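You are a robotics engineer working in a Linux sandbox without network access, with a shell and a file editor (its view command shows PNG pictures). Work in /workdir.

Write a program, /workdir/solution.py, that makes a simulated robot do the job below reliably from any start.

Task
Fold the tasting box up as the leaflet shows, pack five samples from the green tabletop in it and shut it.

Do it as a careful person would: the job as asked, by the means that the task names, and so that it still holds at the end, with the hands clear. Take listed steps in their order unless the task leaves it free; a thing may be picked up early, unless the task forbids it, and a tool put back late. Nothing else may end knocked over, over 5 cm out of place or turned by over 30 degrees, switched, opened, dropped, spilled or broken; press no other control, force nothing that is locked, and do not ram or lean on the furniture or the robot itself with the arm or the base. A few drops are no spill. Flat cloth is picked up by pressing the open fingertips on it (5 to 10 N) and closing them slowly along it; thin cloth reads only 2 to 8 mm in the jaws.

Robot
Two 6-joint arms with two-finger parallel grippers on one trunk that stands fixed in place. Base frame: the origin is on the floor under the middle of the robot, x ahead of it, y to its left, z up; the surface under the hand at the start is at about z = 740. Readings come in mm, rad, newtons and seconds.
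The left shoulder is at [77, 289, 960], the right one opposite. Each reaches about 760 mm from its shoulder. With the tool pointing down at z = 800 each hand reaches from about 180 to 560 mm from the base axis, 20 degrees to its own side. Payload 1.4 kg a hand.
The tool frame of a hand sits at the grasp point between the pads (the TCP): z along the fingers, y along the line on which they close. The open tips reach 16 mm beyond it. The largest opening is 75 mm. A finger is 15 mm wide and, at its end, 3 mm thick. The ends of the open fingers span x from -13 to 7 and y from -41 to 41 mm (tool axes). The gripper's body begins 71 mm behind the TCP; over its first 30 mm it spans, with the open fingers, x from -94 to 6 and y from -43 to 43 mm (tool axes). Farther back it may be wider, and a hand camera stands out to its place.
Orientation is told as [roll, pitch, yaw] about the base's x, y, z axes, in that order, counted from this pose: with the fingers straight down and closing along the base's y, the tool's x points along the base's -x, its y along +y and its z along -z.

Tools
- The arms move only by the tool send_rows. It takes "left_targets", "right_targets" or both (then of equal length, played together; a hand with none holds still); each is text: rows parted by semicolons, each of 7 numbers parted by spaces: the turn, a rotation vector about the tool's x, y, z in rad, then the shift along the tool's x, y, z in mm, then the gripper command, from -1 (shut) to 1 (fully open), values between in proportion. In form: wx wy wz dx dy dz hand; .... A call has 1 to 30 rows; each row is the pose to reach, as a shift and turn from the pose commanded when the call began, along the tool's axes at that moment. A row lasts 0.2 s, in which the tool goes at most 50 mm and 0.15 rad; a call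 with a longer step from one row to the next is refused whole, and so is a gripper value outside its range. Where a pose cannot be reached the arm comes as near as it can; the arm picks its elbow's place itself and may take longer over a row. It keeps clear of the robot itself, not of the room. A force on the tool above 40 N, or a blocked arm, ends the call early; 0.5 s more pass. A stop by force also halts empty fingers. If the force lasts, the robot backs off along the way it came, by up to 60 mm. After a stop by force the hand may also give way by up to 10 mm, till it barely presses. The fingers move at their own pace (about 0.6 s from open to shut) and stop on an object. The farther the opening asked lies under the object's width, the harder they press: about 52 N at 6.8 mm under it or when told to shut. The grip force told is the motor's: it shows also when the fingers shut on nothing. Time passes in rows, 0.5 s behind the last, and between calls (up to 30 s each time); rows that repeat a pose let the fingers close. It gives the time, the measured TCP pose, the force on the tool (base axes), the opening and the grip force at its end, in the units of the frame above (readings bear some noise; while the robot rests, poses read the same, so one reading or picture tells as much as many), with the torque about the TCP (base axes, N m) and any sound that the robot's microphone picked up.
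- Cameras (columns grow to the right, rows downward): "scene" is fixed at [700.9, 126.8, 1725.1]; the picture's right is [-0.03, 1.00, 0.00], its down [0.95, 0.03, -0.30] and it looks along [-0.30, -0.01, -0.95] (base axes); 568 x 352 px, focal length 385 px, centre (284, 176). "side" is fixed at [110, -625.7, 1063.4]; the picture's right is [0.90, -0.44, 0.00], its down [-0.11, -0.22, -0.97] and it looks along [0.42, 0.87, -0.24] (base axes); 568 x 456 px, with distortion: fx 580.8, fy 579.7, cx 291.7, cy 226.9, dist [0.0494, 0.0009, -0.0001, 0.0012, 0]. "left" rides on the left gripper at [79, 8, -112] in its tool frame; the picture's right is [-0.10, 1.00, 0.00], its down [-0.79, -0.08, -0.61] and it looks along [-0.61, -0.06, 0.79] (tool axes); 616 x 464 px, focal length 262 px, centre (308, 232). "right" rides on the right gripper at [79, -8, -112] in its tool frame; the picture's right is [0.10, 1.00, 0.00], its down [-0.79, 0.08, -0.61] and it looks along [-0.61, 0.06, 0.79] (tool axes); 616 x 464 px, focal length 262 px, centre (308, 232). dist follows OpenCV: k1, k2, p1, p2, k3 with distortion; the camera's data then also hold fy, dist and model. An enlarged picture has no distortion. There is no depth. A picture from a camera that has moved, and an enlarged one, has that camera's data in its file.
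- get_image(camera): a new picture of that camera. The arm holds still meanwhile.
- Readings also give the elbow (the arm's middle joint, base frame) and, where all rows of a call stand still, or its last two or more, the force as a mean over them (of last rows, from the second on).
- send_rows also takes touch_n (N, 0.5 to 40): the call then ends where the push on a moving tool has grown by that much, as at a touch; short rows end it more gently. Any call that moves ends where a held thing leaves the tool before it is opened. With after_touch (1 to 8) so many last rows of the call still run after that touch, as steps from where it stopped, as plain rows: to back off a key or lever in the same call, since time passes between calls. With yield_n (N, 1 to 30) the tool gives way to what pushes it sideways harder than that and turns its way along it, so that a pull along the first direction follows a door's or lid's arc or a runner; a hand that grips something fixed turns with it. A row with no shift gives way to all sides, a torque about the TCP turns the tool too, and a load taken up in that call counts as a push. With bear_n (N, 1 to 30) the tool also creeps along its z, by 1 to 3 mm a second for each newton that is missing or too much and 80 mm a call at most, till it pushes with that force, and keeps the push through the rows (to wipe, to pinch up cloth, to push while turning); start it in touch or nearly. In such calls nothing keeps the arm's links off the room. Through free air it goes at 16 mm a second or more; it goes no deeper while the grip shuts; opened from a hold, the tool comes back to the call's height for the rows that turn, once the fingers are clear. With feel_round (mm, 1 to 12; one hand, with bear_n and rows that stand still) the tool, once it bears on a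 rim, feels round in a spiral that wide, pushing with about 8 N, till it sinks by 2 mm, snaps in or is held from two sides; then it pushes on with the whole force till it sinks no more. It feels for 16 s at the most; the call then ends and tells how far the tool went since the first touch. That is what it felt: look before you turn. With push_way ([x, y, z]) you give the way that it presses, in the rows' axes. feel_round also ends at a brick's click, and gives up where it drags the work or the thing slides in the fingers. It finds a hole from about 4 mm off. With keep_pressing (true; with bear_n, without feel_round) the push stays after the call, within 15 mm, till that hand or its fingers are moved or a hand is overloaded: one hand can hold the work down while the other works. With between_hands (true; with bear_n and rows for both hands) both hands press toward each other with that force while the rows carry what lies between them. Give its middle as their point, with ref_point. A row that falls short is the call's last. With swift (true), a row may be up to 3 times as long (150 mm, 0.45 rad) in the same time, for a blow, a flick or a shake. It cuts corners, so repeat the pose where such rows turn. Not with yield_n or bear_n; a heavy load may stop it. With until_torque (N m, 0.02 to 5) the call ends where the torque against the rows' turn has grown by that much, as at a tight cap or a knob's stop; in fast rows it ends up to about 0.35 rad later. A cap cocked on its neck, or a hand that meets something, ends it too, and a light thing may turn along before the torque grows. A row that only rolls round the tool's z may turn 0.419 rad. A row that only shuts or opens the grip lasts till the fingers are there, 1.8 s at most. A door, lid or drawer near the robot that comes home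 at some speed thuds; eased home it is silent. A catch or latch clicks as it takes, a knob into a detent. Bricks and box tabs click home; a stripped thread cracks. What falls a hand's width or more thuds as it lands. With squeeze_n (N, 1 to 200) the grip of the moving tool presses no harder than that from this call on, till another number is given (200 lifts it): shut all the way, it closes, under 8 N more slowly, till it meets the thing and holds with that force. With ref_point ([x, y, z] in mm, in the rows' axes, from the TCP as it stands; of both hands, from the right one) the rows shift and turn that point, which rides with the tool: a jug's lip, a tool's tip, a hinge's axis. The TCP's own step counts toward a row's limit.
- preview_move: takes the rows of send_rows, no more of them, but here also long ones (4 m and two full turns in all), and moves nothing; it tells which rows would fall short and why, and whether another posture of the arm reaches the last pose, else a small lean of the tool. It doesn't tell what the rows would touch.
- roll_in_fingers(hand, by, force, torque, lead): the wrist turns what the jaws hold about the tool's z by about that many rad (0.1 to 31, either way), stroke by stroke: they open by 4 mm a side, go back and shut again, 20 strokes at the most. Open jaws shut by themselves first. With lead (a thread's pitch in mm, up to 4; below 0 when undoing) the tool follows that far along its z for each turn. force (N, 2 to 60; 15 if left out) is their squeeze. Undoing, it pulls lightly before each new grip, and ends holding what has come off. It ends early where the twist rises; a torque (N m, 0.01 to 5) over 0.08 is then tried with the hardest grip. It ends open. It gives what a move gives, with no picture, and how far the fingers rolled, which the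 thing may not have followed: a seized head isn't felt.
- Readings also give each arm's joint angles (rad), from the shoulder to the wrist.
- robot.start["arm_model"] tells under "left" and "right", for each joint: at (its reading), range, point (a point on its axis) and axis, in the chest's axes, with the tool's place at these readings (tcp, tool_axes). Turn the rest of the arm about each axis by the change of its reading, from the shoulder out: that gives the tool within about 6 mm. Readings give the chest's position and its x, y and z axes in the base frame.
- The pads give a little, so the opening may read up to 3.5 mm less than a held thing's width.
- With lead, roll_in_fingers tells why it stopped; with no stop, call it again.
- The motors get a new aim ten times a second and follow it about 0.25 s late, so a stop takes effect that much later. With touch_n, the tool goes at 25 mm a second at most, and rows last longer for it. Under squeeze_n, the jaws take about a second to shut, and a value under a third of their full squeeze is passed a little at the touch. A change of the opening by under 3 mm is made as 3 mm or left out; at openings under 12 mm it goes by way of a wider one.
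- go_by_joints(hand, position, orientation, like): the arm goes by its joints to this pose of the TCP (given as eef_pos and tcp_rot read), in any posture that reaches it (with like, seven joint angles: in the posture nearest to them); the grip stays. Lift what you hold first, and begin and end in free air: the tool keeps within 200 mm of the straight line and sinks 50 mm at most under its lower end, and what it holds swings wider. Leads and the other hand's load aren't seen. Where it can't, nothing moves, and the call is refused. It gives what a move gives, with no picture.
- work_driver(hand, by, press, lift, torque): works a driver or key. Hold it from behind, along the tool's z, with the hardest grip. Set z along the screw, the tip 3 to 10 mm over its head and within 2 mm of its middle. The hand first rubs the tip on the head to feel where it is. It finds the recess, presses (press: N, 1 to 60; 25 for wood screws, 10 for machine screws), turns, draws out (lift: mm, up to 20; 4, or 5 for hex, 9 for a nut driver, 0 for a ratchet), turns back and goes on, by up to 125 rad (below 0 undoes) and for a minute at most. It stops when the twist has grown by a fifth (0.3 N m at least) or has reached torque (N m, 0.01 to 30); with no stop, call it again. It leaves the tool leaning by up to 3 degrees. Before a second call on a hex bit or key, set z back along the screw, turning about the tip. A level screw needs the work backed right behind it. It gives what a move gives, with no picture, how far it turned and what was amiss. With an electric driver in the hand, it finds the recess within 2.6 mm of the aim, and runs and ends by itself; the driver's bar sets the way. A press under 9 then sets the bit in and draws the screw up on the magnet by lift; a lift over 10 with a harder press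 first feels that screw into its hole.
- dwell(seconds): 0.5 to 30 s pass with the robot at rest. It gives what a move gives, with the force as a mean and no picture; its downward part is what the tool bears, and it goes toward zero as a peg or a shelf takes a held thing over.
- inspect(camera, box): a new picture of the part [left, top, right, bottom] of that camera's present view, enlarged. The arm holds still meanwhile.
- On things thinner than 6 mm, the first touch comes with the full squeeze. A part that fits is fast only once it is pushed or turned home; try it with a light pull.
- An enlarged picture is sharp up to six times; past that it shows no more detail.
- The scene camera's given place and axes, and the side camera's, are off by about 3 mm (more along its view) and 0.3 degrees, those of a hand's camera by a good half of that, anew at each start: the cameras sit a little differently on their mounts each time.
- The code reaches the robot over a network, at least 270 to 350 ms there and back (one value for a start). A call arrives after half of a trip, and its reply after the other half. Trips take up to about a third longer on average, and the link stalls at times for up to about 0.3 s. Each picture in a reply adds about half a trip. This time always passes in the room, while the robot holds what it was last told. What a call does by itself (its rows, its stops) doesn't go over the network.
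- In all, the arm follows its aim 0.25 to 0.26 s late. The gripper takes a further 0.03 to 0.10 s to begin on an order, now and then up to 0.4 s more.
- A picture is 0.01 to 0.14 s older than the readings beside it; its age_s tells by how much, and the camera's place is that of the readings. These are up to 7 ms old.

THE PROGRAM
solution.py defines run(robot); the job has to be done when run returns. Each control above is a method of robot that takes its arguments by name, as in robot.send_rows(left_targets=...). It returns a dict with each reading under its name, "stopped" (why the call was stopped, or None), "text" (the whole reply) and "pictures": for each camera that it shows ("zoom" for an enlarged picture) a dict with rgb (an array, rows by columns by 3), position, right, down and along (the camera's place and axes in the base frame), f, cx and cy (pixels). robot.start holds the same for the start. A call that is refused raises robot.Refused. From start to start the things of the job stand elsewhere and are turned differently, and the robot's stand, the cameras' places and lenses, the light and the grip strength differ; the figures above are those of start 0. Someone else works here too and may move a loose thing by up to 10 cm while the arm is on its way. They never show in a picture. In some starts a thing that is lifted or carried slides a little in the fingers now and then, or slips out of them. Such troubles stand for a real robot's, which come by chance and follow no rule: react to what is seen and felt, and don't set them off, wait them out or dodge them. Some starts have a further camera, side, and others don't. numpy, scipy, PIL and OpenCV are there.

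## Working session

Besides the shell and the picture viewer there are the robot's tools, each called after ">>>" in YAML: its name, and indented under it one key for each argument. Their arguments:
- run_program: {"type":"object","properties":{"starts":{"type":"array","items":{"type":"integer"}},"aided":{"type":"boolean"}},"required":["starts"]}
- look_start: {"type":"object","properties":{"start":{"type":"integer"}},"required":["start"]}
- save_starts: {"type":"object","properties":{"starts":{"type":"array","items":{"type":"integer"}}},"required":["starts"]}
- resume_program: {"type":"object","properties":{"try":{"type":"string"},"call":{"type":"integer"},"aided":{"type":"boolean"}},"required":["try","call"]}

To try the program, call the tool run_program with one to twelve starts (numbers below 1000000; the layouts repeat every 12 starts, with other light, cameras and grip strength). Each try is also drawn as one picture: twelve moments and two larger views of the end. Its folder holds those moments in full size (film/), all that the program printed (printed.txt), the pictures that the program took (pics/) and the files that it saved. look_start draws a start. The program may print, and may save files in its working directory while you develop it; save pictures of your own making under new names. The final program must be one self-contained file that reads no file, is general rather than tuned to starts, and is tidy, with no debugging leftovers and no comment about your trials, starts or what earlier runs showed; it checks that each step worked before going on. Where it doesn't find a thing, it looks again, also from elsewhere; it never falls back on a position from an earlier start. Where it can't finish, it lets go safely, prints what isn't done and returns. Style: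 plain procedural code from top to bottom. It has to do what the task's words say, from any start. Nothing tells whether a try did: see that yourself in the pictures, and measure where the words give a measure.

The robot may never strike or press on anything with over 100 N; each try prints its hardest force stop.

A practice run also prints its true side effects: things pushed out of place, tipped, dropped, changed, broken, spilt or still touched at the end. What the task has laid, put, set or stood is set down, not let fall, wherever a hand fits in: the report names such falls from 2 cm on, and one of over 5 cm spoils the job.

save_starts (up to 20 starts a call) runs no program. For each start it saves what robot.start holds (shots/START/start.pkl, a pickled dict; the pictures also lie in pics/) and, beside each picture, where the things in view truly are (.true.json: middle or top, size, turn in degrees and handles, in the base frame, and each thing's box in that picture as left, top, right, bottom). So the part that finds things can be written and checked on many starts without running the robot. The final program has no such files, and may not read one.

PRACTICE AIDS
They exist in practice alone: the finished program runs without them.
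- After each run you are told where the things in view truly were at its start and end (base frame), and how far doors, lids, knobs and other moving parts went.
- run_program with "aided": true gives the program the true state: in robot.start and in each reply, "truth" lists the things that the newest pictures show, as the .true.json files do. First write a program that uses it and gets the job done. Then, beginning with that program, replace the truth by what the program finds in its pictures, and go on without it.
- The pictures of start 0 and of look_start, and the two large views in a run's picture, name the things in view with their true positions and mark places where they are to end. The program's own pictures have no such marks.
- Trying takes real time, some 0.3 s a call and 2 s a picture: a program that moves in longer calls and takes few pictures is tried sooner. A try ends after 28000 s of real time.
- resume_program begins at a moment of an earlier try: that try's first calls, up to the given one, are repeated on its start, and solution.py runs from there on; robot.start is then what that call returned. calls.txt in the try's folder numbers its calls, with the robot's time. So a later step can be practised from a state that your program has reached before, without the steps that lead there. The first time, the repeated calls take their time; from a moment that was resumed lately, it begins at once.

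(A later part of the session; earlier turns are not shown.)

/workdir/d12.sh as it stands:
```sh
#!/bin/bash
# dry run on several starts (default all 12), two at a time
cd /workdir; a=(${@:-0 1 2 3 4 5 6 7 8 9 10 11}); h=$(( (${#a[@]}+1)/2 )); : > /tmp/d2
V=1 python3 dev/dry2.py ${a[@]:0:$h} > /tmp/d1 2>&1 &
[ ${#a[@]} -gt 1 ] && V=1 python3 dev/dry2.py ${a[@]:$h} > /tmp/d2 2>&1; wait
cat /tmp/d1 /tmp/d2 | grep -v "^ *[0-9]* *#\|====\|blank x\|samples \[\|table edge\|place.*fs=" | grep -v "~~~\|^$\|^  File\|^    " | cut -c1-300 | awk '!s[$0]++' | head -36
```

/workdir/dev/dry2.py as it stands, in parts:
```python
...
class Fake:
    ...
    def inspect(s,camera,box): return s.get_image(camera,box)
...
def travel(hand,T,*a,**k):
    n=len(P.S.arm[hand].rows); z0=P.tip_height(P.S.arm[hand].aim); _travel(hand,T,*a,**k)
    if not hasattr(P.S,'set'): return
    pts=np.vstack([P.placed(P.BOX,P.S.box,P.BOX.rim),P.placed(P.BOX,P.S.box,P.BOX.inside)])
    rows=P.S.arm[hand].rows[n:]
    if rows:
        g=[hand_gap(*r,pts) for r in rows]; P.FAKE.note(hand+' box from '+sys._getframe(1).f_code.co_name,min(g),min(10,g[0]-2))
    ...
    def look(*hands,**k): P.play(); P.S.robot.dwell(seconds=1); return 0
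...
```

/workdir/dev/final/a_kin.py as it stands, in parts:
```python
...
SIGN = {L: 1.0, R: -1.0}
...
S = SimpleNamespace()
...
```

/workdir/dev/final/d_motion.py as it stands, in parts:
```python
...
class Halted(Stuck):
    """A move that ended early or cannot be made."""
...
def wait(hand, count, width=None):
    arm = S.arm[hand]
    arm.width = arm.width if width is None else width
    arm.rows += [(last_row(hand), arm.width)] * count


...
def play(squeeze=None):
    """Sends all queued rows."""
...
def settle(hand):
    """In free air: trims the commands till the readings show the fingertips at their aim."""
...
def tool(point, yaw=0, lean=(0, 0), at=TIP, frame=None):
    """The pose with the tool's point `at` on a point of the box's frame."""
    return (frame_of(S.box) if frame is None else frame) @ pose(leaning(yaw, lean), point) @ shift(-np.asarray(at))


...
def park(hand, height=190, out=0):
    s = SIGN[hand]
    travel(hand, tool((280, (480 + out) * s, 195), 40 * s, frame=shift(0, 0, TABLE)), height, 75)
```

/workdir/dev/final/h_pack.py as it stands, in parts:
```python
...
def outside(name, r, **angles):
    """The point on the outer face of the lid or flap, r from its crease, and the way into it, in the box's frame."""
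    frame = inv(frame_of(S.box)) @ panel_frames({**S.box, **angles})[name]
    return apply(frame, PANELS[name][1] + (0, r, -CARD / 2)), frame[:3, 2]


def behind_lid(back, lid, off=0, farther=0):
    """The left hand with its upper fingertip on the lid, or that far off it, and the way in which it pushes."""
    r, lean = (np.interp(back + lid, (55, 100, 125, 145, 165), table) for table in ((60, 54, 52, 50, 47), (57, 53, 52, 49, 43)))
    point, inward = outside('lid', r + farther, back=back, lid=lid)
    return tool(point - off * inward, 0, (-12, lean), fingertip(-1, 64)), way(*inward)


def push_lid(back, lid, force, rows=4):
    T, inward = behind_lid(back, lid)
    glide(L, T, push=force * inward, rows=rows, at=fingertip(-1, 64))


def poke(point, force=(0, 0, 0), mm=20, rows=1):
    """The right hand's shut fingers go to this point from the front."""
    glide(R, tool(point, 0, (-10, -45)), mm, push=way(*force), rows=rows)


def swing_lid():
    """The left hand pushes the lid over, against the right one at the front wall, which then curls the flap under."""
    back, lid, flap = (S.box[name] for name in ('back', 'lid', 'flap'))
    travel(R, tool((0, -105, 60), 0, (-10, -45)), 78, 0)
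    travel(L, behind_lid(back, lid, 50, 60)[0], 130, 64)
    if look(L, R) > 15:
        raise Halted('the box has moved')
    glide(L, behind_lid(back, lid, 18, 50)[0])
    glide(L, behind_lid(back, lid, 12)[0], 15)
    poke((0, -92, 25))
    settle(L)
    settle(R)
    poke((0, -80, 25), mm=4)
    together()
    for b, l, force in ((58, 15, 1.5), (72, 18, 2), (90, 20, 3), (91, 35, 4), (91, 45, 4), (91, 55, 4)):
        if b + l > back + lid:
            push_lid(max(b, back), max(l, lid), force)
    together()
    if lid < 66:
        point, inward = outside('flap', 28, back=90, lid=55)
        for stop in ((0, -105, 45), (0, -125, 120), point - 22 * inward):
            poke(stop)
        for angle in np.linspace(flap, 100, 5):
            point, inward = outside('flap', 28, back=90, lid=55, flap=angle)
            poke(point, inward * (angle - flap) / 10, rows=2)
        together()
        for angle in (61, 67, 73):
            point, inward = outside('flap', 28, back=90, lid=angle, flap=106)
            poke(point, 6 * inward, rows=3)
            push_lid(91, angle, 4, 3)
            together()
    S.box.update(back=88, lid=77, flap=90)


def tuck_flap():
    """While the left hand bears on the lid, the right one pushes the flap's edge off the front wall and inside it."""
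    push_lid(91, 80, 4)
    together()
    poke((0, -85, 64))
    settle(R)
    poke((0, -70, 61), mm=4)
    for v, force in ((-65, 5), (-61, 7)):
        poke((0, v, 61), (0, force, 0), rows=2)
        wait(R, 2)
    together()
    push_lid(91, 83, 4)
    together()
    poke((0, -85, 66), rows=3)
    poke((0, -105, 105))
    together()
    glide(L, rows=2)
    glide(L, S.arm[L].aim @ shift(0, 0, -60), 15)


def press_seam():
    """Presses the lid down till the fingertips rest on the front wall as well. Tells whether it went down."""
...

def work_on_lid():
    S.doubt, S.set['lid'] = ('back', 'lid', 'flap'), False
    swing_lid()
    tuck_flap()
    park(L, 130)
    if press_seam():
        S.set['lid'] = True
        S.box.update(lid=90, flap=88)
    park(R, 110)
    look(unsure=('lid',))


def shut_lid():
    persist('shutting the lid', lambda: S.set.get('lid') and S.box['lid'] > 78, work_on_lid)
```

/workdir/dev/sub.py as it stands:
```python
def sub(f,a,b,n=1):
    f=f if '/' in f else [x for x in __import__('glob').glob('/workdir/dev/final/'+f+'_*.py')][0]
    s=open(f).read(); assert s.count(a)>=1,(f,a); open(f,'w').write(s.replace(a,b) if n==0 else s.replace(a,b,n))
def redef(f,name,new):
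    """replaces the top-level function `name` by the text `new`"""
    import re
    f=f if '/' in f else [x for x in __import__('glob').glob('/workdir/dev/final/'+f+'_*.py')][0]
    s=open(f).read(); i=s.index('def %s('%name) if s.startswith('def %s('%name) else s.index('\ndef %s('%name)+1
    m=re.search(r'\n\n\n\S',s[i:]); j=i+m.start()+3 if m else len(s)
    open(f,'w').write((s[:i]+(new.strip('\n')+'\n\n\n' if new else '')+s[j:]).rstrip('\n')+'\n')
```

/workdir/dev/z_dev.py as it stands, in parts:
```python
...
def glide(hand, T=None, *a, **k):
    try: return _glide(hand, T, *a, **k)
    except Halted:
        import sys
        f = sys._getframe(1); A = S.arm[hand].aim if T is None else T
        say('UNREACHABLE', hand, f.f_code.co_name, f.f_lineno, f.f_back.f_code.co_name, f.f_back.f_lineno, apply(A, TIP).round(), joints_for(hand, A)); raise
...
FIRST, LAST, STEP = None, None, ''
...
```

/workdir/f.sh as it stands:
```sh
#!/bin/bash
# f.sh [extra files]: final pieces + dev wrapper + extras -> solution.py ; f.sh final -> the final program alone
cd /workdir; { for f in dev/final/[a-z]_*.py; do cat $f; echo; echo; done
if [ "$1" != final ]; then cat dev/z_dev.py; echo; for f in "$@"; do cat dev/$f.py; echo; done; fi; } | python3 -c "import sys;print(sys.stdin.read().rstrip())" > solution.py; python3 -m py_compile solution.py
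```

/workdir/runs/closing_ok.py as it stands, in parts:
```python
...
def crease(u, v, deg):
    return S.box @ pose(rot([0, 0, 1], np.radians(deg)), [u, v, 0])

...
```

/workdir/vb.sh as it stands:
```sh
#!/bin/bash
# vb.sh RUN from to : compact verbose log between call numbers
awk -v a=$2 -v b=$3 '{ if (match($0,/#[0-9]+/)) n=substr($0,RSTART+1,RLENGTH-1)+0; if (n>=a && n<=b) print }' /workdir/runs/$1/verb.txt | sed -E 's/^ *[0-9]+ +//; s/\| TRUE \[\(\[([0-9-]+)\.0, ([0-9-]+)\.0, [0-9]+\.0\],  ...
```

```bash
cd /workdir; W=200 ./vb.sh 052_start0 266 335 | grep -v "settle\|nbe=8. ns" | sed -E 's/ (ns|fs|nfe|ffe|nbe|fbe|front|top|inner|iw|wt)=[0-9]+//g' | cut -c1-150 | head -64
```

```text
==== #266 raise_back_wall
samples [[368, -109, 6], [451, -102, 5], [551, -93, -1], [624, -149, 16], [506, -105, 4]]
#269 bring_tray l[-121 415 193] e[3 0 -2] F[0 0 -3] w74.2 N0 |406,64,1
#270 hold_tray r[-51 -67 73] e[-9 6 -1] F[1 0 3] w35.5 N0 |406,64,1 fw=90
#272 look r moved 0: x=411 y=68 yaw=1 |406,64,1 fw=90
#276 pinch r[-44 -70 15] e[-2 3 1] F[1 0 4] w8.5 N52 |406,64,1 fw=90
place x=420 y=120 yaw=55 room 59
#278 look_at_tray r[-40 -76 16] e[2 -3 2] F[-11 -3 3] w8.5 N52 |432,107,55 fw=90 bw=-1
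#279 look moved 3: lid=-2 x=423 y=122 yaw=55 tip=40 |432,107,55 fw=90 bw=-1
#280 look_at_tray l[126 274 -5] e[-3 2 -3] F[-1 1 2] w62.2 N0 |432,107,55 fw=90
#282 look l moved 2: back=-3 lid=3 x=424 y=120 yaw=55 tip=38 |432,107,55 fw=90
#284 pinch l[120 227 1] e[0 1 1] F[-1 2 5] w2 N52 |432,107,55 flw=-1 fw=90 l=2
#286 raise_back l[124 54 152] e[5 -4 2] F[-19 4 0] w2.5 N52 r[-45 -70 14] e[-1 0 2] F[7 -4 5] w8.8 N52 |421,115,53 flw=-6 fw=90 l=6
#288 look_at_tray l[130 196 153] e[1 -3 0] F[0 -1 -4] w61.8 N0 r[-44 -72 14] e[0 -1 2] F[-8 -4 3] w8.5 N52 |419,115,55 fw=90
#290 look l moved 1: back=46 lid=-2 x=425 y=120 yaw=55 tip=11 |419,115,55 fw=90
#291 checkpoint l[126 169 200] e[-1 -1 1] F[-1 -1 -4] w61.8 N0 r[-42 -70 15] e[2 1 3] F[6 4 -1] w8.5 N52 |417,118,55 fw=90
==== #291 fold_wings_and_flap
#292 bring_tray l[210 320 197] e[0 -7 2] F[-5 -3 -4] w74.8 N0 |417,118,55 fw=90 bw=43
#293 look_at_tray r[-45 -75 14] e[-1 -4 2] F[-6 -3 3] w8.5 N52 |421,113,54 fw=90 bw=43
#294 look moved 1: back=44 lid=-2 fw=3 x=424 y=119 yaw=54 tip=15 |421,113,54 fw=90 bw=43
#295 look_at_tray l[123 222 133] e[-6 3 -1] F[0 1 2] w61.8 N0 |421,113,54 fw=90
#298 look l moved 4: back=44 lid=-2 fw=-6 x=428 y=117 yaw=54 tip=11 |421,113,54 fw=90
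#300 pinch l[119 188 101] e[-1 -1 -1] F[-1 3 3] w2 N52 |422,114,54 flw=-7 fw=90
#301 fold_panel l[67 179 112] e[0 1 0] F[5 0 2] w2 N52 |423,115,54 flw=151 fw=90 lf=-18
#303 look_at_tray l[96 193 162] e[2 -2 1] F[0 -2 -4] w30 N0 |426,116,53 fw=90 flw=90 lf=-8
#305 look l moved 4: back=39 lid=-2 fw=89 x=432 y=120 yaw=54 tip=13 |426,116,53 fw=90 flw=90 lf=-8
#306 bring_tray l[205 333 194] e[2 -1 -1] F[-5 -4 -4] w75 N0 r[-44 -63 15] e[4 2 5] F[7 4 0] w8.5 N51 |417,119,55 fw=90 bw=40
place back=39 lid=-2 fw=89 x=510 y=85 yaw=64 room 16
#307 look_at_tray r[-47 -70 13] e[1 -5 3] F[-9 -3 4] w8.5 N52 |501,78,65 fw=90 bw=40
#308 look moved 6: back=40 lid=-2 nw=3 fw=89 x=504 y=83 yaw=65 tip=15 |501,78,65 fw=90 bw=40 fbe=
#309 look_at_tray l[-126 229 124] e[3 1 -2] F[1 0 2] w62 N0 |500,78,65 fw=90 lf=-8
#311 look l moved 2: back=40 lid=-2 nw=-3 fw=89 x=505 y=83 yaw=65 tip=13 |500,78,65 fw=90 lf=-8
#316 pinch l[-128 209 94] e[-8 15 -2] F[1 2 3] w2 N52 |500,78,65 nlw=-2 fw=90 lf=-8 l=4
#317 fold_panel l[-76 206 106] e[-9 21 0] F[4 -1 4] w2 N52 |490,78,67 nlw=153 fw=90 lf=-8 l=3
#319 look_at_tray l[-107 228 147] e[-14 23 -6] F[1 1 -3] w30 N0 |495,79,66 fw=90 nlw=90 lf=-8
#321 look l moved 7: back=32 lid=-2 nw=94 fw=89 x=498 y=83 yaw=66 tip=17 |495,79,66 fw=90 nlw=90 lf=-8
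#322 bring_tray l[274 363 196] e[2 1 1] F[-5 -4 -4] w74.5 N0 r[-42 -71 16] e[1 2 4] F[8 3 0] w8.5 N52 |491,81,66 fw=90 bw=34
place back=32 lid=-2 nw=94 fw=89 x=420 y=80 yaw=0 room 59
#323 look_at_tray r[-41 -65 16] e[2 8 4] F[-1 0 4] w8.5 N52 |416,84,1 fw=90 bw=36
#324 look moved 8: back=37 lid=-2 flap=-5 nw=92 fw=89 x=420 y=88 yaw=0 |416,84,1 fw=90 bw
#325 look_at_tray l[37 284 142] e[-2 1 0] F[0 1 2] w61.5 N0 |416,84,1 fw=90 lf=-8
#327 look l moved 0: back=36 lid=-2 flap=-4 nw=92 fw=88 x=420 y=88 yaw=0 |416,84,1 fw=90 lf=-8
#329 pinch l[51 245 119] e[-1 -1 -1] F[5 5 0] w2 N52 |416,84,1 lf=-4 fw=90 flw=89
#330 fold_panel l[54 223 119] e[1 -3 -2] F[-6 4 1] w2 N52 |417,82,0 lf=101 fw=90 flw=89 l=1
#332 look_at_tray l[42 240 169] e[2 -1 0] F[-1 -1 -5] w30 N0 |417,84,0 fw=90 lf=52 flw=89
#334 look l moved 1: back=36 lid=-2 flap=52 nw=93 fw=88 x=422 y=88 yaw=0 |417,84,0 fw=90 lf=52 flw=89
#335 checkpoint l[-141 393 193] e[-1 0 -2] F[6 5 1] w74.8 N0 r[-45 -79 77] e[0 2 -1] F[0 1 -3] w35.5 N0 |417,84,0 [(547, -97, 751, -93), (363, -113, 7
==== #335 pack_samples
```

```bash
cd /workdir; W=300 ./vb.sh 052_start0 416 460 | sed -E 's/ (ns|fs|nfe|ffe|nbe|fbe|front|top|inner|iw|wt)=[0-9]+//g' | cut -c1-200 | head -40
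```

```text
#416 pack_one r[-50 4 78] e[4 2 0] F[-1 -1 -4] w31.2 N0 |417,84,0 [(484, 83, 754, -84), (455, 86, 754, -86), (426, 87, 754, -82), (395, 84, 754, -85), (362, 82, 755, -89)]
==== #416 shut_lid
#417 swing_lid l[0 262 28] e[-4 -2 0] F[-4 -3 3] w63.5 N0 r[-4 -106 56] e[-4 -1 -4] F[2 0 3] w0 N39 |417,84,0 fw=90 lf=52 nlw=90
#420 look l r moved 0: back=35 lid=-2 flap=55 nw=93 fw=96 x=422 y=87 yaw=0 |417,84,0 fw=90 lf=52 nlw=90 flw=89
#421 settle l[2 196 28] e[-1 3 2] F[4 7 -2] w63.8 N0 r[-8 -88 22] e[-8 4 -3] F[-5 -2 3] w0 N38 |417,84,0 fw=90 lf=52 nlw=90 bw=39 flw=89
#422 settle l[3 194 29] e[0 1 2] F[3 5 -2] w63.8 N0 |417,84,0 fw=90 lf=52 bw=39 nlw=90 flw=89
#423 settle r[-7 -88 22] e[-7 4 -3] F[-5 -2 3] w0 N38 |417,84,0 fw=90 lf=52 bw=39 nlw=90 flw=89
#424 settle r[-2 -95 23] e[-2 -3 -2] F[-6 -2 3] w0 N38 |417,84,0 fw=90 lf=52 bw=39 nlw=90 flw=89
#425 settle r[0 -92 25] e[0 0 0] F[-6 -2 2] w0 N38 |417,84,0 fw=90 lf=52 bw=40 nlw=90 flw=89
#428 settle l[2 56 37] e[0 3 -3] F[-4 3 9] w64.2 N2 r[-2 -83 65] e[-2 2 1] F[8 3 -3] w0 N38 |418,85,1 bw=88 lf=49 fw=90 l=86 nlw=89
#429 settle r[-3 -84 65] e[-3 1 1] F[-2 0 0] w0 N38 |418,85,1 bw=88 lf=48 fw=90 l=86 nlw=89
#430 settle r[0 -84 65] e[0 1 1] F[-8 -2 3] w0 N38 |418,85,1 bw=88 lf=48 fw=90 l=86 nlw=89
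#432 settle l[-136 395 193] e[3 1 -2] F[0 -1 -4] w74.8 N0 r[-3 -66 101] e[-3 -1 1] F[-8 -11 -2] w0 N39 |417,87,1 lf=65 fw=90 l=69 nlw=89 flw=89
#433 settle r[-3 -65 100] e[-3 0 0] F[-11 -11 -1] w0 N38 |417,87,1 lf=65 fw=90 l=69 nlw=89 flw=89
#434 settle r[-2 -66 100] e[-2 -1 0] F[-11 -11 -1] w0 N38 |417,87,1 lf=65 fw=90 l=69 nlw=89 flw=89
#435 settle r[-2 -67 100] e[-2 -2 0] F[-12 -11 -1] w0 N38 |417,87,1 lf=64 fw=90 l=69 nlw=89 flw=89
#436 press_seam r[0 -68 73] e[0 -3 1] F[6 6 2] w0 N38 |417,87,1 lf=65 fw=90 l=80 nlw=89 flw=89
#437 press_seam r[-4 -75 45] e[-4 -10 -9] F[-2 -2 5] w0 N38 |417,96,1 lf=55 fw=90 l=85 nlw=89 flw=89
#438 work_on_lid r[-150 -567 194] e[-5 -1 -1] F[4 -5 2] w75 N0 |416,97,0 nlw=89 l=52 lf=55 bw=50 flw=89
#440 look moved 13: back=52 lid=50 flap=88 nw=93 fw=96 x=422 y=100 yaw=0 |416,97,0 nlw=89 l=52 lf=55 bw=50 flw=89
#441 swing_lid l[1 154 136] e[-2 -1 -2] F[0 0 2] w63.8 N0 r[-7 -101 57] e[-7 4 -3] F[1 0 3] w0 N38 |416,97,0 fw=90 l=52 lf=55 nlw=89 flw=89 bw=50
#444 look l r moved 1: back=53 lid=53 flap=88 nw=93 fw=96 x=421 y=101 yaw=0 |416,97,0 fw=90 l=52 lf=55 nlw=89 flw=89 bw=50
#445 settle l[1 128 70] e[-2 -1 -2] F[0 0 3] w63.8 N0 r[-9 -89 19] e[-9 3 -6] F[-5 -2 3] w0 N38 |416,97,0 fw=90 l=52 bw=50 nlw=89 flw=89
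#446 settle l[4 130 72] e[1 0 1] F[-6 -4 2] w63.8 N0 |416,97,0 fw=90 l=52 bw=50 nlw=89 flw=89
#447 settle r[-9 -89 19] e[-9 3 -6] F[-4 -2 3] w0 N38 |416,97,0 fw=90 l=52 bw=50 nlw=89 flw=89
#448 settle r[1 -95 22] e[1 -3 -3] F[-6 -1 2] w0 N39 |416,97,0 fw=90 l=52 bw=50 nlw=89 flw=89
#449 settle r[-4 -90 23] e[-4 2 -2] F[-2 -1 -2] w0 N38 |416,97,0 fw=90 l=52 bw=50 nlw=89 flw=89
#450 settle r[-1 -93 23] e[-1 -1 -2] F[-4 -1 -1] w0 N38 |416,97,0 fw=90 l=52 bw=50 nlw=89 flw=89
#452 settle l[-3 56 37] e[-5 3 -3] F[0 2 7] w64 N1 r[3 -82 72] e[3 3 8] F[7 3 -3] w0 N38 |417,99,0 bw=87 lf=48 l=86 fw=90 nlw=89
#453 settle r[-1 -84 67] e[-1 1 3] F[1 0 3] w0 N38 |417,99,0 bw=88 lf=48 fw=90 l=86 nlw=89
#454 settle r[-1 -84 64] e[-1 1 0] F[-2 0 3] w0 N38 |417,99,0 bw=88 lf=48 fw=90 l=86 nlw=89
#456 settle l[-135 379 192] e[5 -1 -3] F[0 1 -3] w74.8 N0 r[-3 -65 99] e[-3 0 -1] F[-5 -8 0] w0 N38 |417,102,0 lf=64 fw=90 l=69 nlw=89 flw=89
#457 settle r[-4 -65 100] e[-4 0 0] F[-10 -10 -1] w0 N38 |417,102,0 lf=63 fw=90 l=69 nlw=89 flw=89
#458 settle r[-2 -67 100] e[-2 -2 0] F[-11 -11 -2] w0 N38 |417,102,0 lf=63 fw=90 l=69 nlw=89 flw=89
#459 press_seam r[-2 -70 69] e[-2 -5 -3] F[10 10 0] w0 N38 |417,102,0 lf=63 fw=90 l=81 nlw=89 flw=89
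#460 press_seam r[-5 -75 43] e[-5 -10 -11] F[1 1 5] w0 N38 |418,112,-1 lf=55 fw=90 l=85 nlw=89 flw=89
```

View /workdir/runs/052_start0/film.png

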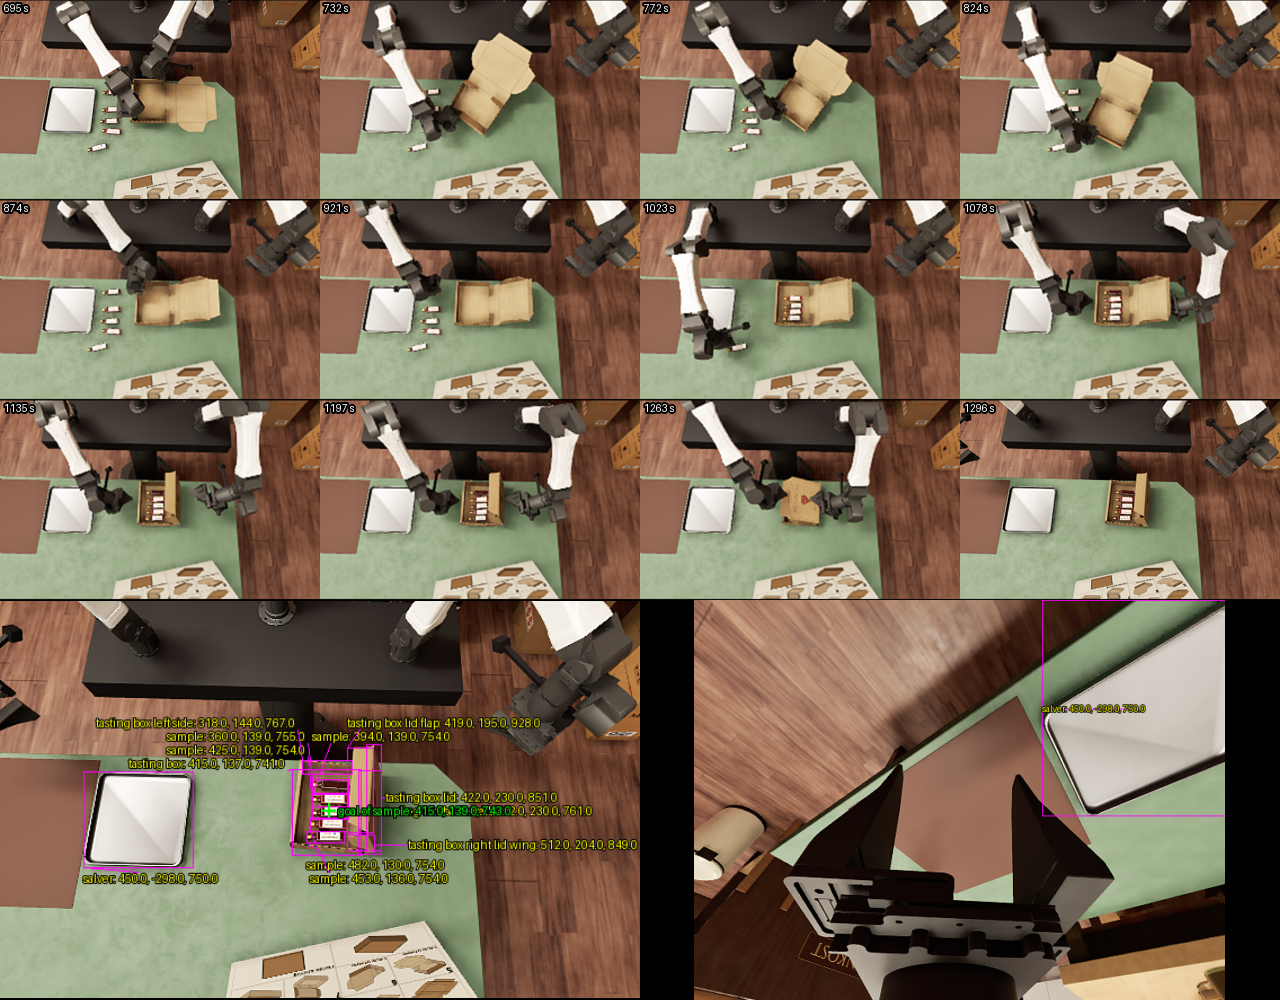

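```bash
cd /workdir; awk '/^def shut\(/,/^def [a-rt-z]/' dev/fold2.py | head -70 | cut -c1-220; awk '/^def run\(/,0' runs/045_start0/solution.py | cut -c1-220 | tail -24; grep -h "" runs/044_start0/printed.txt | tail -14 | cut -c1-260
```

```text
def shut(ang, f_in=106):
    w = 64; UL = -12
    def left(b, l, r, lean, F, off=0, rows=4):
        p, n = on('lid', r, back=b, lid=l)
        glide(L, tool(p - off * n, 0, (UL, lean), trail(w)), 30, 0.14, push=way(F * n), at=trail(w), width=w, rows=rows)
    def right(p, F=(0, 0, 0), lean=-45, rows=1, mm=20):
        glide(R, tool(p, 0, (-10, lean)), mm, 0.14, push=way(F), width=0, rows=rows)
    def sync():
        k = max(len(S.rows[L]), len(S.rows[R]))
        for h in (L, R): wait(h, k - len(S.rows[h]))
    b0, l0 = ang['back'], ang['lid']
    right([0, -100, 60]); right([0, -90, 25]); right([0, -80, 25], mm=4)
    glide(L, tool([0, 250, 130], 0, (UL, 57), trail(w)), 30, 0.14, width=w); left(b0, l0, 110, 57, 0, 18); left(b0, l0, 60, 57, 0, 10); play(); show('ready', (L, R))
    for b, l, r, lean, F in ((b0 + 15, l0 + 5, 58, 57, 1.5), (72, l0 + 8, 56, 55, 2), (90, l0 + 10, 54, 52, 3), (91, 35, 52, 52, 4)): left(b, l, r, lean, F)
    wait(L, 1); play(); show('l35', (L, R)); lid_state(true_pose())
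    left(91, 45, 51, 52, 4); left(91, 55, 50, 49, 4); wait(L, 1); play(); show('l55', (L, R)); lid_state(true_pose()); zoom('side', [0, 0, 70], 360)
    f0 = ang['flap']; p, n = on('flap', 28, back=90, lid=55, flap=f0)
    right([0, -105, 45]); right([0, -125, 120]); right(p - 22 * n)
    for f in np.linspace(f0, 100, 5):
        p, n = on('flap', 28, back=90, lid=55, flap=f); right(p, n * 5 * (f - f0) / 50, rows=2)
    wait(R, 1); play(); show('f100', (L, R)); lid_state(true_pose())
    for l, r, lean in ((61, 49, 47), (67, 48, 45), (73, 47, 43)):
        p, n = on('flap', 28, back=90, lid=l, flap=f_in); right(p, n * 6, rows=3); left(91, l, r, lean, 4, rows=3); sync()
    wait(L, 1); play(); show('l73', (L, R)); lid_state(true_pose()); zoom('side', [0, 0, 70], 360)
    left(91, 82, 46, 41, 8); wait(L, 2); play(); show('l82', (L, R)); lid_state(true_pose())
    right([0, -80, 72], rows=3); right([0, -80, 95]); right([0, -52, 90], lean=-30); play(); show('out', (L, R)); lid_state(true_pose())
    right([0, -52, 54], (0, 0, -10), -30, mm=5); left(91, 90, 45, 40, 6, rows=7); sync(); wait(L, 2); play(); show('down', (L, R)); lid_state(true_pose()); zoom('side', [0, 0, 40], 360)
    S.robot.dwell(seconds=10)
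    left(91, 90, 45, 40, 0); glide(L, S.aim[L] @ pose(p=[0, 0, -60]), 15); play(); show('left off', (L, R)); lid_state(true_pose())
    right([0, -52, 56], lean=-30, rows=2); right([0, -70, 120], lean=-30); wait(R, 5); play(); show('off', (L, R)); lid_state(true_pose())
    S.last = S.robot.dwell(seconds=15); show('later'); lid_state(true_pose()); zoom('side', [0, 0, 40], 360)
def run(robot):
    begin(robot); restore(robot, '044'); sync_box()
    try:
        w = 64; UL = -12
        def left(b, l, r, lean, F, off=0, rows=4):
            p, n = on('lid', r, back=b, lid=l)
            glide(L, tool(p - off * n, 0, (UL, lean), trail(w)), 30, 0.14, push=way(F * n), at=trail(w), width=w, rows=rows)
        def right(p, F=(0, 0, 0), lean=-45, rows=1, mm=20):
            glide(R, tool(p, 0, (-10, lean)), mm, 0.14, push=way(F), width=0, rows=rows)
        left(90, 77, 47, 43, 0, 25); left(91, 80, 47, 43, 4); right([0, -90, 95]); right([0, -80, 62]); right([0, -70, 62], mm=4); wait(R, 1); play(); show('ready', (L, R)); lid_state(true_pose())
        for v, F in ((-65, 5), (-62, 8), (-59, 9), (-56, 10), (-53, 10)):
            right([0, v, 62], (0, F, 0), rows=2); wait(R, 2); play(); show('v%d' % v, (L, R)); a = lid_state(true_pose())
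            if a['lid'] > 79: break
        left(91, 86, 46, 41, 8); wait(L, 2); play(); show('l86', (L, R)); lid_state(true_pose())
        right([0, -80, 66], rows=3); right([0, -80, 90]); right([0, -48, 85], lean=-20); play(); show('out', (L, R)); lid_state(true_pose())
        right([0, -48, 54], (0, 0, -10), -20, mm=5); left(91, 90, 45, 40, 6, rows=7); wait(L, 2); play(); show('down', (L, R)); lid_state(true_pose()); zoom('side', [0, 0, 40], 360)
        left(91, 90, 45, 40, 0); glide(L, S.aim[L] @ pose(p=[0, 0, -60]), 15); play(); show('left off', (L, R)); lid_state(true_pose())
        right([0, -48, 56], lean=-20, rows=2); right([0, -48, 120], lean=-20); wait(R, 5); play(); show('off', (L, R)); lid_state(true_pose())
        S.last = S.robot.dwell(seconds=15); show('later'); lid_state(true_pose()); zoom('side', [0, 0, 40], 360)
    finally:
        save()


l73: l[-6 61 45] err[-9  6 -1] F[-2  5  2] w64 r[  3 -62  74] err[3 0 7] F[ 2 -6  5] w0 | lf=90 top=81 back=86 inner=98 front=90 lid=77 nbe=89 nfe=90 fbe=89 ([429.0, 74.0, 741.0], 0.0, 0)
   state {'back': 85.9, 'lid': 76.7, 'flap': 89.5, 'far wing': 89.3, 'near wing': 89.8} ['back', 'lid', 'flap']
l82: l[-7 61 43] err[-9  7  4] F[-5  8 13] w64 r[  3 -61  74] err[3 0 7] F[ 1 -5  5] w0 | lf=90 top=81 back=86 inner=98 front=90 lid=77 nbe=89 nfe=90 fbe=89 ([429.0, 74.0, 741.0], 0.0, 0)
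   state {'back': 86.0, 'lid': 77.1, 'flap': 90.3, 'far wing': 89.3, 'near wing': 89.8} ['back', 'lid', 'flap']
out: l[-7 59 43] err[-9  4  4] F[-5  4 12] w64 r[  2 -46  97] err[2 6 7] F[-9 -4  0] w0 | back=89 lf=94 top=81 lid=74 nbe=90 inner=98 front=90 fbe=90 nw=89 ([429.0, 74.0, 741.0], 0.0, 0)
   state {'back': 89.0, 'lid': 73.9, 'flap': 93.6, 'far wing': 89.3, 'near wing': 88.8} ['back', 'lid', 'flap', 'near wing']
down: l[-7 59 43] err[-9  4 10] F[-5  7 13] w64 r[  8 -32  86] err[ 8 20 32] F[-2  0 19] w0 | back=88 lf=93 lid=74 top=84 nbe=90 inner=95 front=89 fbe=90 nw=89 ([429.0, 74.0, 741.0], 0.0, 0)
   state {'back': 88.6, 'lid': 74.5, 'flap': 93.2, 'far wing': 89.3, 'near wing': 88.8} ['back', 'lid', 'flap', 'near wing']
left off: l[-11  92  78] err[-2 -1  0] F[ 4 -1 -3] w64 r[  7 -28  84] err[ 7 24 30] F[-2  1 18] w0 | lf=90 lid=78 top=88 back=86 inner=92 front=89 nbe=89 ffe=90 fw=89 ([430.0, 73.0, 741.0], 0.0, 0)
   state {'back': 86.0, 'lid': 77.5, 'flap': 89.9, 'far wing': 89.3, 'near wing': 88.8} ['back', 'lid', 'flap', 'far wing']
off: l[-13  93  78] err[-4  0  0] F[ 4 -2 -3] w64 r[ -3 -66 121] err[-3  4  1] F[-1  1 -4] w0 | lf=90 back=86 top=88 nbe=89 lid=77 inner=92 front=89 fbe=89 nfe=90 ([426.0, 59.0, 741.0], 1.0, 0)
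   state {'back': 86.0, 'lid': 77.4, 'flap': 90.0, 'far wing': 89.3, 'near wing': 88.8} ['back', 'lid', 'flap']
later: l[-13  94  79] err[-4  0  1] F[ 4  0 -3] w64 | lf=90 back=86 top=88 nbe=89 lid=77 inner=92 front=89 fbe=89 nfe=90 ([426.0, 59.0, 741.0], 1.0, 0)
   state {'back': 86.0, 'lid': 77.4, 'flap': 90.0, 'far wing': 89.3, 'near wing': 88.8} ['back', 'lid', 'flap']
```

```bash
cd /workdir; cat > dev/x.py <<'E'
_together = together
def together():
    _together()
    if STEP == 'shut_lid':
        for h in SIGN: wait(h, 1)
        play()
_work = work_on_lid
def shut_lid():
    S.doubt = ('back', 'lid', 'flap'); swing_lid(); play()
    S.robot.inspect(camera='side', box=[250, 150, 450, 310])
E
./f.sh x; cat > lv.sh <<'E'
#!/bin/bash
# lv.sh RUN a b : log without the locked creases
W=400 /workdir/vb.sh $1 $2 $3 | sed -E 's/ (ns|fs|nfe|ffe|nbe|fbe|front|top|inner|iw|wt)=[0-9]+//g; s/ fw=90//; s/ N[0-9]+//g' | cut -c1-${W:-170}
E
chmod +x lv.sh
```

```text
(no output)
```

>>> resume_program:
  try: "052_start0"
  call: 416
  aided: true

```text
start 0: the program ran to its end; ended at 1101 s after 16 calls; force stops 0; side effects: tasting box back is still touched; tasting box lid is still touched; picture: runs/053_start0/film.png
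truly, at the start (base frame, mm): tasting box middle [419.0, 137.0, 741.0], turned 5.0 degrees; sample middle [547.0, -97.0, 751.0], turned -93.0 degrees; tasting box inside top [418.0, 139.0, 743.0], turned 5.0 degrees; sample middle [363.0, -113.0, 751.0], turned -84.0 degrees; sample middle [502.0, -109.0, 751.0], turned -87.0 degrees; sample middle [447.0, -107.0, 751.0], turned -86.0 degrees; sample middle [621.0, -152.0, 751.0], turned -75.0 degrees; tasting box left side middle [297.0, 127.0, 741.0], turned to -0.0 degrees (shut 90.0, open 0.0); tasting box left front ear middle [306.0, 24.0, 741.0], turned to -0.0 degrees (shut 90.0, open 0.0); tasting box left back ear middle [288.0, 228.0, 741.0], turned to 0.0 degrees (shut 90.0, open 0.0); tasting box front wall middle [427.0, 35.0, 741.0], turned to -0.0 degrees (shut 90.0, open 0.0); tasting box wall top middle [430.0, 6.0, 741.0], turned to 0.0 degrees (shut 90.0, open 0.0); tasting box back wall middle [410.0, 239.0, 741.0], turned to 0.0 degrees (shut 90.0, open 0.0); tasting box inner wall middle [432.0, -22.0, 741.0], turned to 0.0 degrees (shut 90.0, open 0.0); tasting box left lid wing middle [291.0, 329.0, 741.0], turned to 0.0 degrees (shut 90.0, open 0.0); tasting box right side middle [540.0, 147.0, 741.0], turned to -0.0 degrees (shut 90.0, open 0.0)
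truly, at the end (base frame, mm): tasting box middle [418.0, 86.0, 741.0], turned 2.0 degrees; sample middle [485.0, 87.0, 754.0], turned -82.0 degrees; sample middle [456.0, 89.0, 754.0], turned -84.0 degrees; sample middle [428.0, 89.0, 754.0], turned -81.0 degrees; sample middle [396.0, 86.0, 754.0], turned -84.0 degrees; sample middle [363.0, 82.0, 755.0], turned -88.0 degrees; tasting box lid flap middle [420.0, 12.0, 801.0], turned to 62.6 degrees (shut 90.0, open 0.0); tasting box back wall middle [416.0, 164.0, 767.0], turned to 86.6 degrees (shut 90.0, open 0.0); tasting box wall top middle [420.0, 13.0, 793.0], turned to 80.2 degrees (shut 90.0, open 0.0); tasting box inner wall middle [420.0, 16.0, 769.0], turned to 98.8 degrees (shut 90.0, open 0.0); tasting box front wall middle [421.0, 9.0, 767.0], turned to 89.5 degrees (shut 90.0, open 0.0); tasting box lid middle [418.0, 95.0, 805.0], turned to 83.3 degrees (shut 90.0, open 0.0); tasting box left back ear middle [348.0, 157.0, 768.0], turned to 89.3 degrees (shut 90.0, open 0.0); tasting box right back ear middle [485.0, 161.0, 768.0], turned to 89.3 degrees (shut 90.0, open 0.0); tasting box left lid wing middle [326.0, 86.0, 786.0], turned to 89.3 degrees (shut 90.0, open 0.0); tasting box right lid wing middle [510.0, 91.0, 786.0], turned to 89.3 degrees (shut 90.0, open 0.0)
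truly, parts that move: tasting box left side turns from 90 (shut) to 0 (open) degrees: -0 at the start, -0 to 89.3 on the way, 88.8 at the end; tasting box left front ear turns from 90 (shut) to 0 (open) degrees: -0 at the start, -0 to 89.9 on the way, 89.6 at the end; tasting box left back ear turns from 90 (shut) to 0 (open) degrees: 0 at the start, 0 to 90.2 on the way, 89.3 at the end; tasting box front wall turns from 90 (shut) to 0 (open) degrees: -0 at the start, -0 to 90.4 on the way, 89.5 at the end; tasting box wall top turns from 90 (shut) to 0 (open) degrees: 0 at the start, 0 to 81.2 on the way, 80.2 at the end; tasting box back wall turns from 90 (shut) to 0 (open) degrees: 0 at the start, -1.3 to 90.5 on the way, 86.6 at the end; tasting box inner wall turns from 90 (shut) to 0 (open) degrees: 0 at the start, 0 to 100 on the way, 98.8 at the end; tasting box left lid wing turns from 90 (shut) to 0 (open) degrees: 0 at the start, -2.4 to 153.3 on the way, 89.3 at the end
restored 052_start0 shut_lid
reached END sl#416 wall 67
```

```bash
cd /workdir; ./lv.sh 053_start0 421 460; ls runs/053_start0/pics | tail -3
```

```text
#421 settle l[1 197 28] e[-2 4 2] F[5 6 -4] w63.8 r[-8 -88 22] e[-8 4 -3] F[-5 -3 3] w0 |417,84,0 lf=52 nlw=90 bw=39 flw=89
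#422 settle l[3 195 29] e[0 2 2] F[1 5 0] w63.8 |417,84,0 lf=52 bw=39 nlw=90 flw=89
#423 settle r[-8 -88 22] e[-8 4 -3] F[-3 -2 3] w0 |417,84,0 lf=52 bw=40 nlw=90 flw=89
#424 settle r[-1 -94 24] e[-1 -2 -1] F[-7 -2 2] w0 |417,84,0 lf=52 bw=40 nlw=90 flw=89
#425 settle r[-1 -93 24] e[-1 -1 -1] F[-6 -2 2] w0 |417,84,0 lf=52 bw=40 nlw=90 flw=89
#426 together l[4 192 29] e[1 -1 2] F[1 3 -1] w63.8 r[-2 -78 27] e[-2 2 2] F[-6 -3 3] w0 |417,84,0 lf=52 bw=40 nlw=90 flw=89
#427 together l[2 54 56] e[-1 -3 -2] F[1 4 6] w64 r[-1 -79 25] e[-1 1 0] F[-6 -4 4] w0 |417,81,1 bw=90 l=56 lf=52 nlw=90
#428 together l[2 56 50] e[-1 -1 -8] F[0 3 4] w63.8 r[-1 -58 105] e[-1 -4 -5] F[-4 -7 3] w0 |417,81,1 lf=69 bw=85 l=71 nlw=90
#429 together l[2 56 48] e[-1 1 -6] F[1 5 5] w64 r[0 -58 96] e[0 -2 1] F[0 -7 6] w0 |417,83,1 lf=74 bw=85 l=74 nlw=90
#430 together l[2 56 44] e[0 2 -6] F[-1 4 5] w64 r[1 -62 83] e[1 -2 2] F[1 -5 5] w0 |417,84,1 lf=74 bw=86 l=78 nlw=90
#431 together l[3 57 40] e[0 3 -5] F[-2 4 6] w64 r[2 -64 71] e[2 -2 5] F[-2 -6 4] w0 |418,86,2 lf=63 bw=87 l=83 nlw=89
475_zoom.png
488_zoom.json
488_zoom.png
```

```bash
cd /workdir
cat > /tmp/e2.py <<'E'
exec(open('/workdir/dev/sub.py').read())
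redef('h','swing_lid','''def swing_lid():
    """The left hand pushes the back wall up and the lid over, against the right hand at the front wall."""
    back, lid = S.box['back'], S.box['lid']
    travel(R, tool((0, -105, 60), 0, (-10, -45)), 78, 0)
    travel(L, behind_lid(back, lid, 50, 60)[0], 130, 64)
    if look(L, R) > 15:
        raise Halted('the box has moved')
    glide(L, behind_lid(back, lid, 18, 50)[0])
    glide(L, behind_lid(back, lid, 12)[0], 15)
    poke((0, -92, 25))
    settle(L)
    settle(R)
    poke((0, -80, 25), mm=4)
    together()
    for b, l, force in ((58, 15, 1.5), (72, 18, 2), (90, 20, 3), (91, 35, 3.5), (91, 48, 3.5)):
        if b + l > back + lid:
            push_lid(max(b, back), max(l, lid), force)
    together()
    for stop in ((0, -105, 45), (0, -130, 120)):
        poke(stop)


def curl_flap(rest):
    """The right fingers come down on the flap round the lid's crease, curl it under and lead it into the tray."""
    def on_flap(lid, flap, force, rows=2):
        point, inward = outside('flap', 30, back=90, lid=lid, flap=flap)
        poke(point, force * inward, 10, rows)

    poke((0, -85, 180))
    on_flap(35, rest, 0)
    settle(R)
    for lid in (45, 55, 65):
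        on_flap(lid, rest, 0.5)
    for flap in np.linspace(rest, 104, 6)[1:]:
        on_flap(66, flap, 1 + 0.13 * (flap - rest))
    together()
    for lid in (70, 74):
        on_flap(lid, 105, 7.5, 4)
        push_lid(91, lid, 4)
        together()
''')
redef('h','work_on_lid','''def work_on_lid():
    S.doubt, S.set['lid'] = ('back', 'lid'), False
    if S.box['back'] + S.box['lid'] < 155:
        swing_lid()
        curl_flap(S.box['flap'])
    rest, S.box = S.box['flap'], {**S.box, 'back': 88, 'lid': 84, 'flap': 88}
    tuck_flap()
    park(L, 130)
    look(unsure=S.doubt)
    if S.box['back'] + S.box['lid'] < 155:
        S.box['flap'] = min(rest, 56)
    elif press_seam():
        S.set['lid'], S.box['lid'] = True, 90
    park(R, 110)
    look(unsure=('lid',))
''')
sub('h',"poke((0, -105, 105))","poke((0, -130, 105))")
E
python3 /tmp/e2.py; cat > dev/x.py <<'E'
_together = together
def together():
    _together()
    if STEP == 'shut_lid' and S.robot.n < 445:
        for h in SIGN: wait(h, 1)
        play()
E
./f.sh; ./d12.sh 0 | cut -c1-300; ./f.sh x
```

```text
reached END rs#4 tei#82 ff#118 rbw#133 fwaf#153 ps#187 sl#228 wall 22
== start 0 time 713 calls 244 pics 6 cpu 22 {('fold_front', 'right box from roll_front'): (7, 124), ('fold_wings_and_flap', 'left box from take_panel'): (8, 167)}
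```

>>> resume_program:
  try: "052_start0"
  call: 416
  aided: true

```text
start 0: the program ran to its end; ended at 1138 s after 28 calls; force stops 0; side effects: none; picture: runs/054_start0/film.png
truly, at the start (base frame, mm): tasting box middle [419.0, 137.0, 741.0], turned 5.0 degrees; sample middle [547.0, -97.0, 751.0], turned -93.0 degrees; tasting box inside top [418.0, 139.0, 743.0], turned 5.0 degrees; sample middle [363.0, -113.0, 751.0], turned -84.0 degrees; sample middle [502.0, -109.0, 751.0], turned -87.0 degrees; sample middle [447.0, -107.0, 751.0], turned -86.0 degrees; sample middle [621.0, -152.0, 751.0], turned -75.0 degrees; tasting box left side middle [297.0, 127.0, 741.0], turned to -0.0 degrees (shut 90.0, open 0.0); tasting box left front ear middle [306.0, 24.0, 741.0], turned to -0.0 degrees (shut 90.0, open 0.0); tasting box left back ear middle [288.0, 228.0, 741.0], turned to 0.0 degrees (shut 90.0, open 0.0); tasting box front wall middle [427.0, 35.0, 741.0], turned to -0.0 degrees (shut 90.0, open 0.0); tasting box wall top middle [430.0, 6.0, 741.0], turned to 0.0 degrees (shut 90.0, open 0.0); tasting box back wall middle [410.0, 239.0, 741.0], turned to 0.0 degrees (shut 90.0, open 0.0); tasting box inner wall middle [432.0, -22.0, 741.0], turned to 0.0 degrees (shut 90.0, open 0.0); tasting box left lid wing middle [291.0, 329.0, 741.0], turned to 0.0 degrees (shut 90.0, open 0.0); tasting box right side middle [540.0, 147.0, 741.0], turned to -0.0 degrees (shut 90.0, open 0.0)
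truly, at the end (base frame, mm): tasting box middle [417.0, 81.0, 741.0], turned 1.0 degrees; sample middle [484.0, 81.0, 754.0], turned -83.0 degrees; sample middle [454.0, 84.0, 754.0], turned -85.0 degrees; sample middle [426.0, 85.0, 754.0], turned -82.0 degrees; sample middle [395.0, 81.0, 754.0], turned -84.0 degrees; sample middle [362.0, 79.0, 755.0], turned -88.0 degrees; salver middle [450.0, -298.0, 750.0], turned -90.0 degrees; tasting box left back ear middle [347.0, 154.0, 767.0], turned to 89.4 degrees (shut 90.0, open 0.0); tasting box back wall middle [416.0, 159.0, 767.0], turned to 87.4 degrees (shut 90.0, open 0.0); tasting box right back ear middle [484.0, 156.0, 767.0], turned to 89.4 degrees (shut 90.0, open 0.0); tasting box left lid wing middle [325.0, 83.0, 775.0], turned to 90.2 degrees (shut 90.0, open 0.0); tasting box left side middle [320.0, 80.0, 767.0], turned to 89.2 degrees (shut 90.0, open 0.0); tasting box lid middle [417.0, 89.0, 794.0], turned to 91.0 degrees (shut 90.0, open 0.0)
truly, parts that move: tasting box left side turns from 90 (shut) to 0 (open) degrees: -0 at the start, -0 to 89.2 on the way, 89.2 at the end; tasting box left front ear turns from 90 (shut) to 0 (open) degrees: -0 at the start, -0 to -0 on the way, -0 at the end; tasting box left back ear turns from 90 (shut) to 0 (open) degrees: 0 at the start, 0 to 90.1 on the way, 89.4 at the end; tasting box front wall turns from 90 (shut) to 0 (open) degrees: -0 at the start, -0 to 89.5 on the way, 89.5 at the end; tasting box wall top turns from 90 (shut) to 0 (open) degrees: 0 at the start, 0 to 80.5 on the way, 80.5 at the end; tasting box back wall turns from 90 (shut) to 0 (open) degrees: 0 at the start, 0 to 90.5 on the way, 87.4 at the end; tasting box inner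 wall turns from 90 (shut) to 0 (open) degrees: 0 at the start, 0 to 98.9 on the way, 98.6 at the end; tasting box left lid wing turns from 90 (shut) to 0 (open) degrees: 0 at the start, 0 to 90.2 on the way, 90.2 at the end
restored 053_start0 shut_lid
reached END sl#416 wall 98
```

```bash
cd /workdir; ./lv.sh 054_start0 426 460 | sed -E 's/ (nlw|flw|nw|fw)=[0-9]+//g'
```

```text
#426 together l[4 193 29] e[1 0 2] F[3 5 -1] w63.8 r[-1 -78 25] e[-1 2 0] F[-5 -2 2] w0 |417,84,0 lf=52 bw=40
#427 together l[2 56 61] e[-1 -3 -2] F[2 4 5] w64 r[0 -78 24] e[0 2 -1] F[-4 -5 3] w0 |417,82,1 bw=90 l=50 lf=52
#428 settle r[0 -33 171] e[0 2 0] F[-8 -5 0] w0 |417,82,1 bw=90 lf=52 l=51
#429 together l[0 57 52] e[-2 -2 -11] F[-2 1 5] w64 r[-2 -50 84] e[-2 10 3] F[-8 -7 3] w0 |417,82,1 lf=114 bw=84 l=68
#430 together l[0 55 47] e[-3 1 -1] F[0 7 8] w64.5 r[-3 -49 74] e[-3 12 3] F[1 -3 1] w0 |417,82,1 lf=122 bw=86 l=72
#431 together l[-1 54 44] e[-3 0 0] F[-1 6 7] w64.5 r[-4 -49 66] e[-4 14 4] F[2 -2 2] w0 |417,82,1 lf=124 bw=86 l=76
#432 together l[0 54 44] e[-3 1 4] F[0 6 10] w64.5 r[-4 -49 66] e[-4 14 4] F[1 -3 1] w0 |417,81,1 lf=124 bw=86 l=76
#433 settle r[1 -87 65] e[1 -2 1] F[6 2 -3] w0 |417,81,1 bw=88 lf=91 l=87
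#434 together l[1 52 34] e[-2 -1 -6] F[0 2 6] w64 r[-1 -35 76] e[-1 26 15] F[-6 -4 2] w0 |417,81,1 bw=88 lf=90 l=89
#435 together l[0 52 33] e[-2 -1 -5] F[1 2 6] w64 r[-1 -34 77] e[-1 27 16] F[-7 -5 3] w0 |417,81,1 bw=88 lf=89 l=90
#436 together l[0 52 32] e[-2 -1 -5] F[0 2 6] w64 r[5 -131 106] e[5 -1 1] F[7 3 -3] w0 |417,81,1 bw=88 l=91 lf=89
#437 work_on_lid l[-137 394 193] e[2 0 -2] F[0 -1 -4] w74.8 |417,81,1 lf=88 l=91
#438 look moved 2: back=88 lid=90 flap=88 x=421 y=85 yaw=1 |417,81,1 lf=88 l=91
#439 settle r[-7 -59 97] e[-7 6 -3] F[-9 -9 -2] w0 |417,81,1 lf=88 l=91
#440 settle r[1 -66 100] e[1 -1 0] F[-9 -8 -2] w0 |417,81,1 lf=88 l=91
#441 press_seam r[-1 -69 67] e[-1 -4 -5] F[3 3 1] w0 |417,81,1 lf=88 l=91
#442 press_seam r[-2 -69 53] e[-2 -4 -1] F[3 4 9] w0 |417,81,1 lf=88 l=91
#443 work_on_lid r[-155 -563 197] e[-4 -1 2] F[5 -5 3] w75 |417,81,1 bw=87 l=91
#444 look moved 0: back=87 lid=90 flap=88 x=421 y=85 yaw=1 |417,81,1 bw=87 l=91
```

```bash
cd /workdir; python3 - <<'E'
exec(open('/workdir/dev/sub.py').read())
sub('h',"on_flap(66, flap, 1 + 0.13 * (flap - rest))","on_flap(66, flap, 1 + 0.07 * (flap - rest))")
sub('h',"on_flap(lid, 105, 7.5, 4)","on_flap(lid, 105, 4.5, 4)")
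sub('h',"((-65, 5), (-61, 7))","((-66, 4), (-63, 6))")
E
./f.sh
```

```text
(no output)
```

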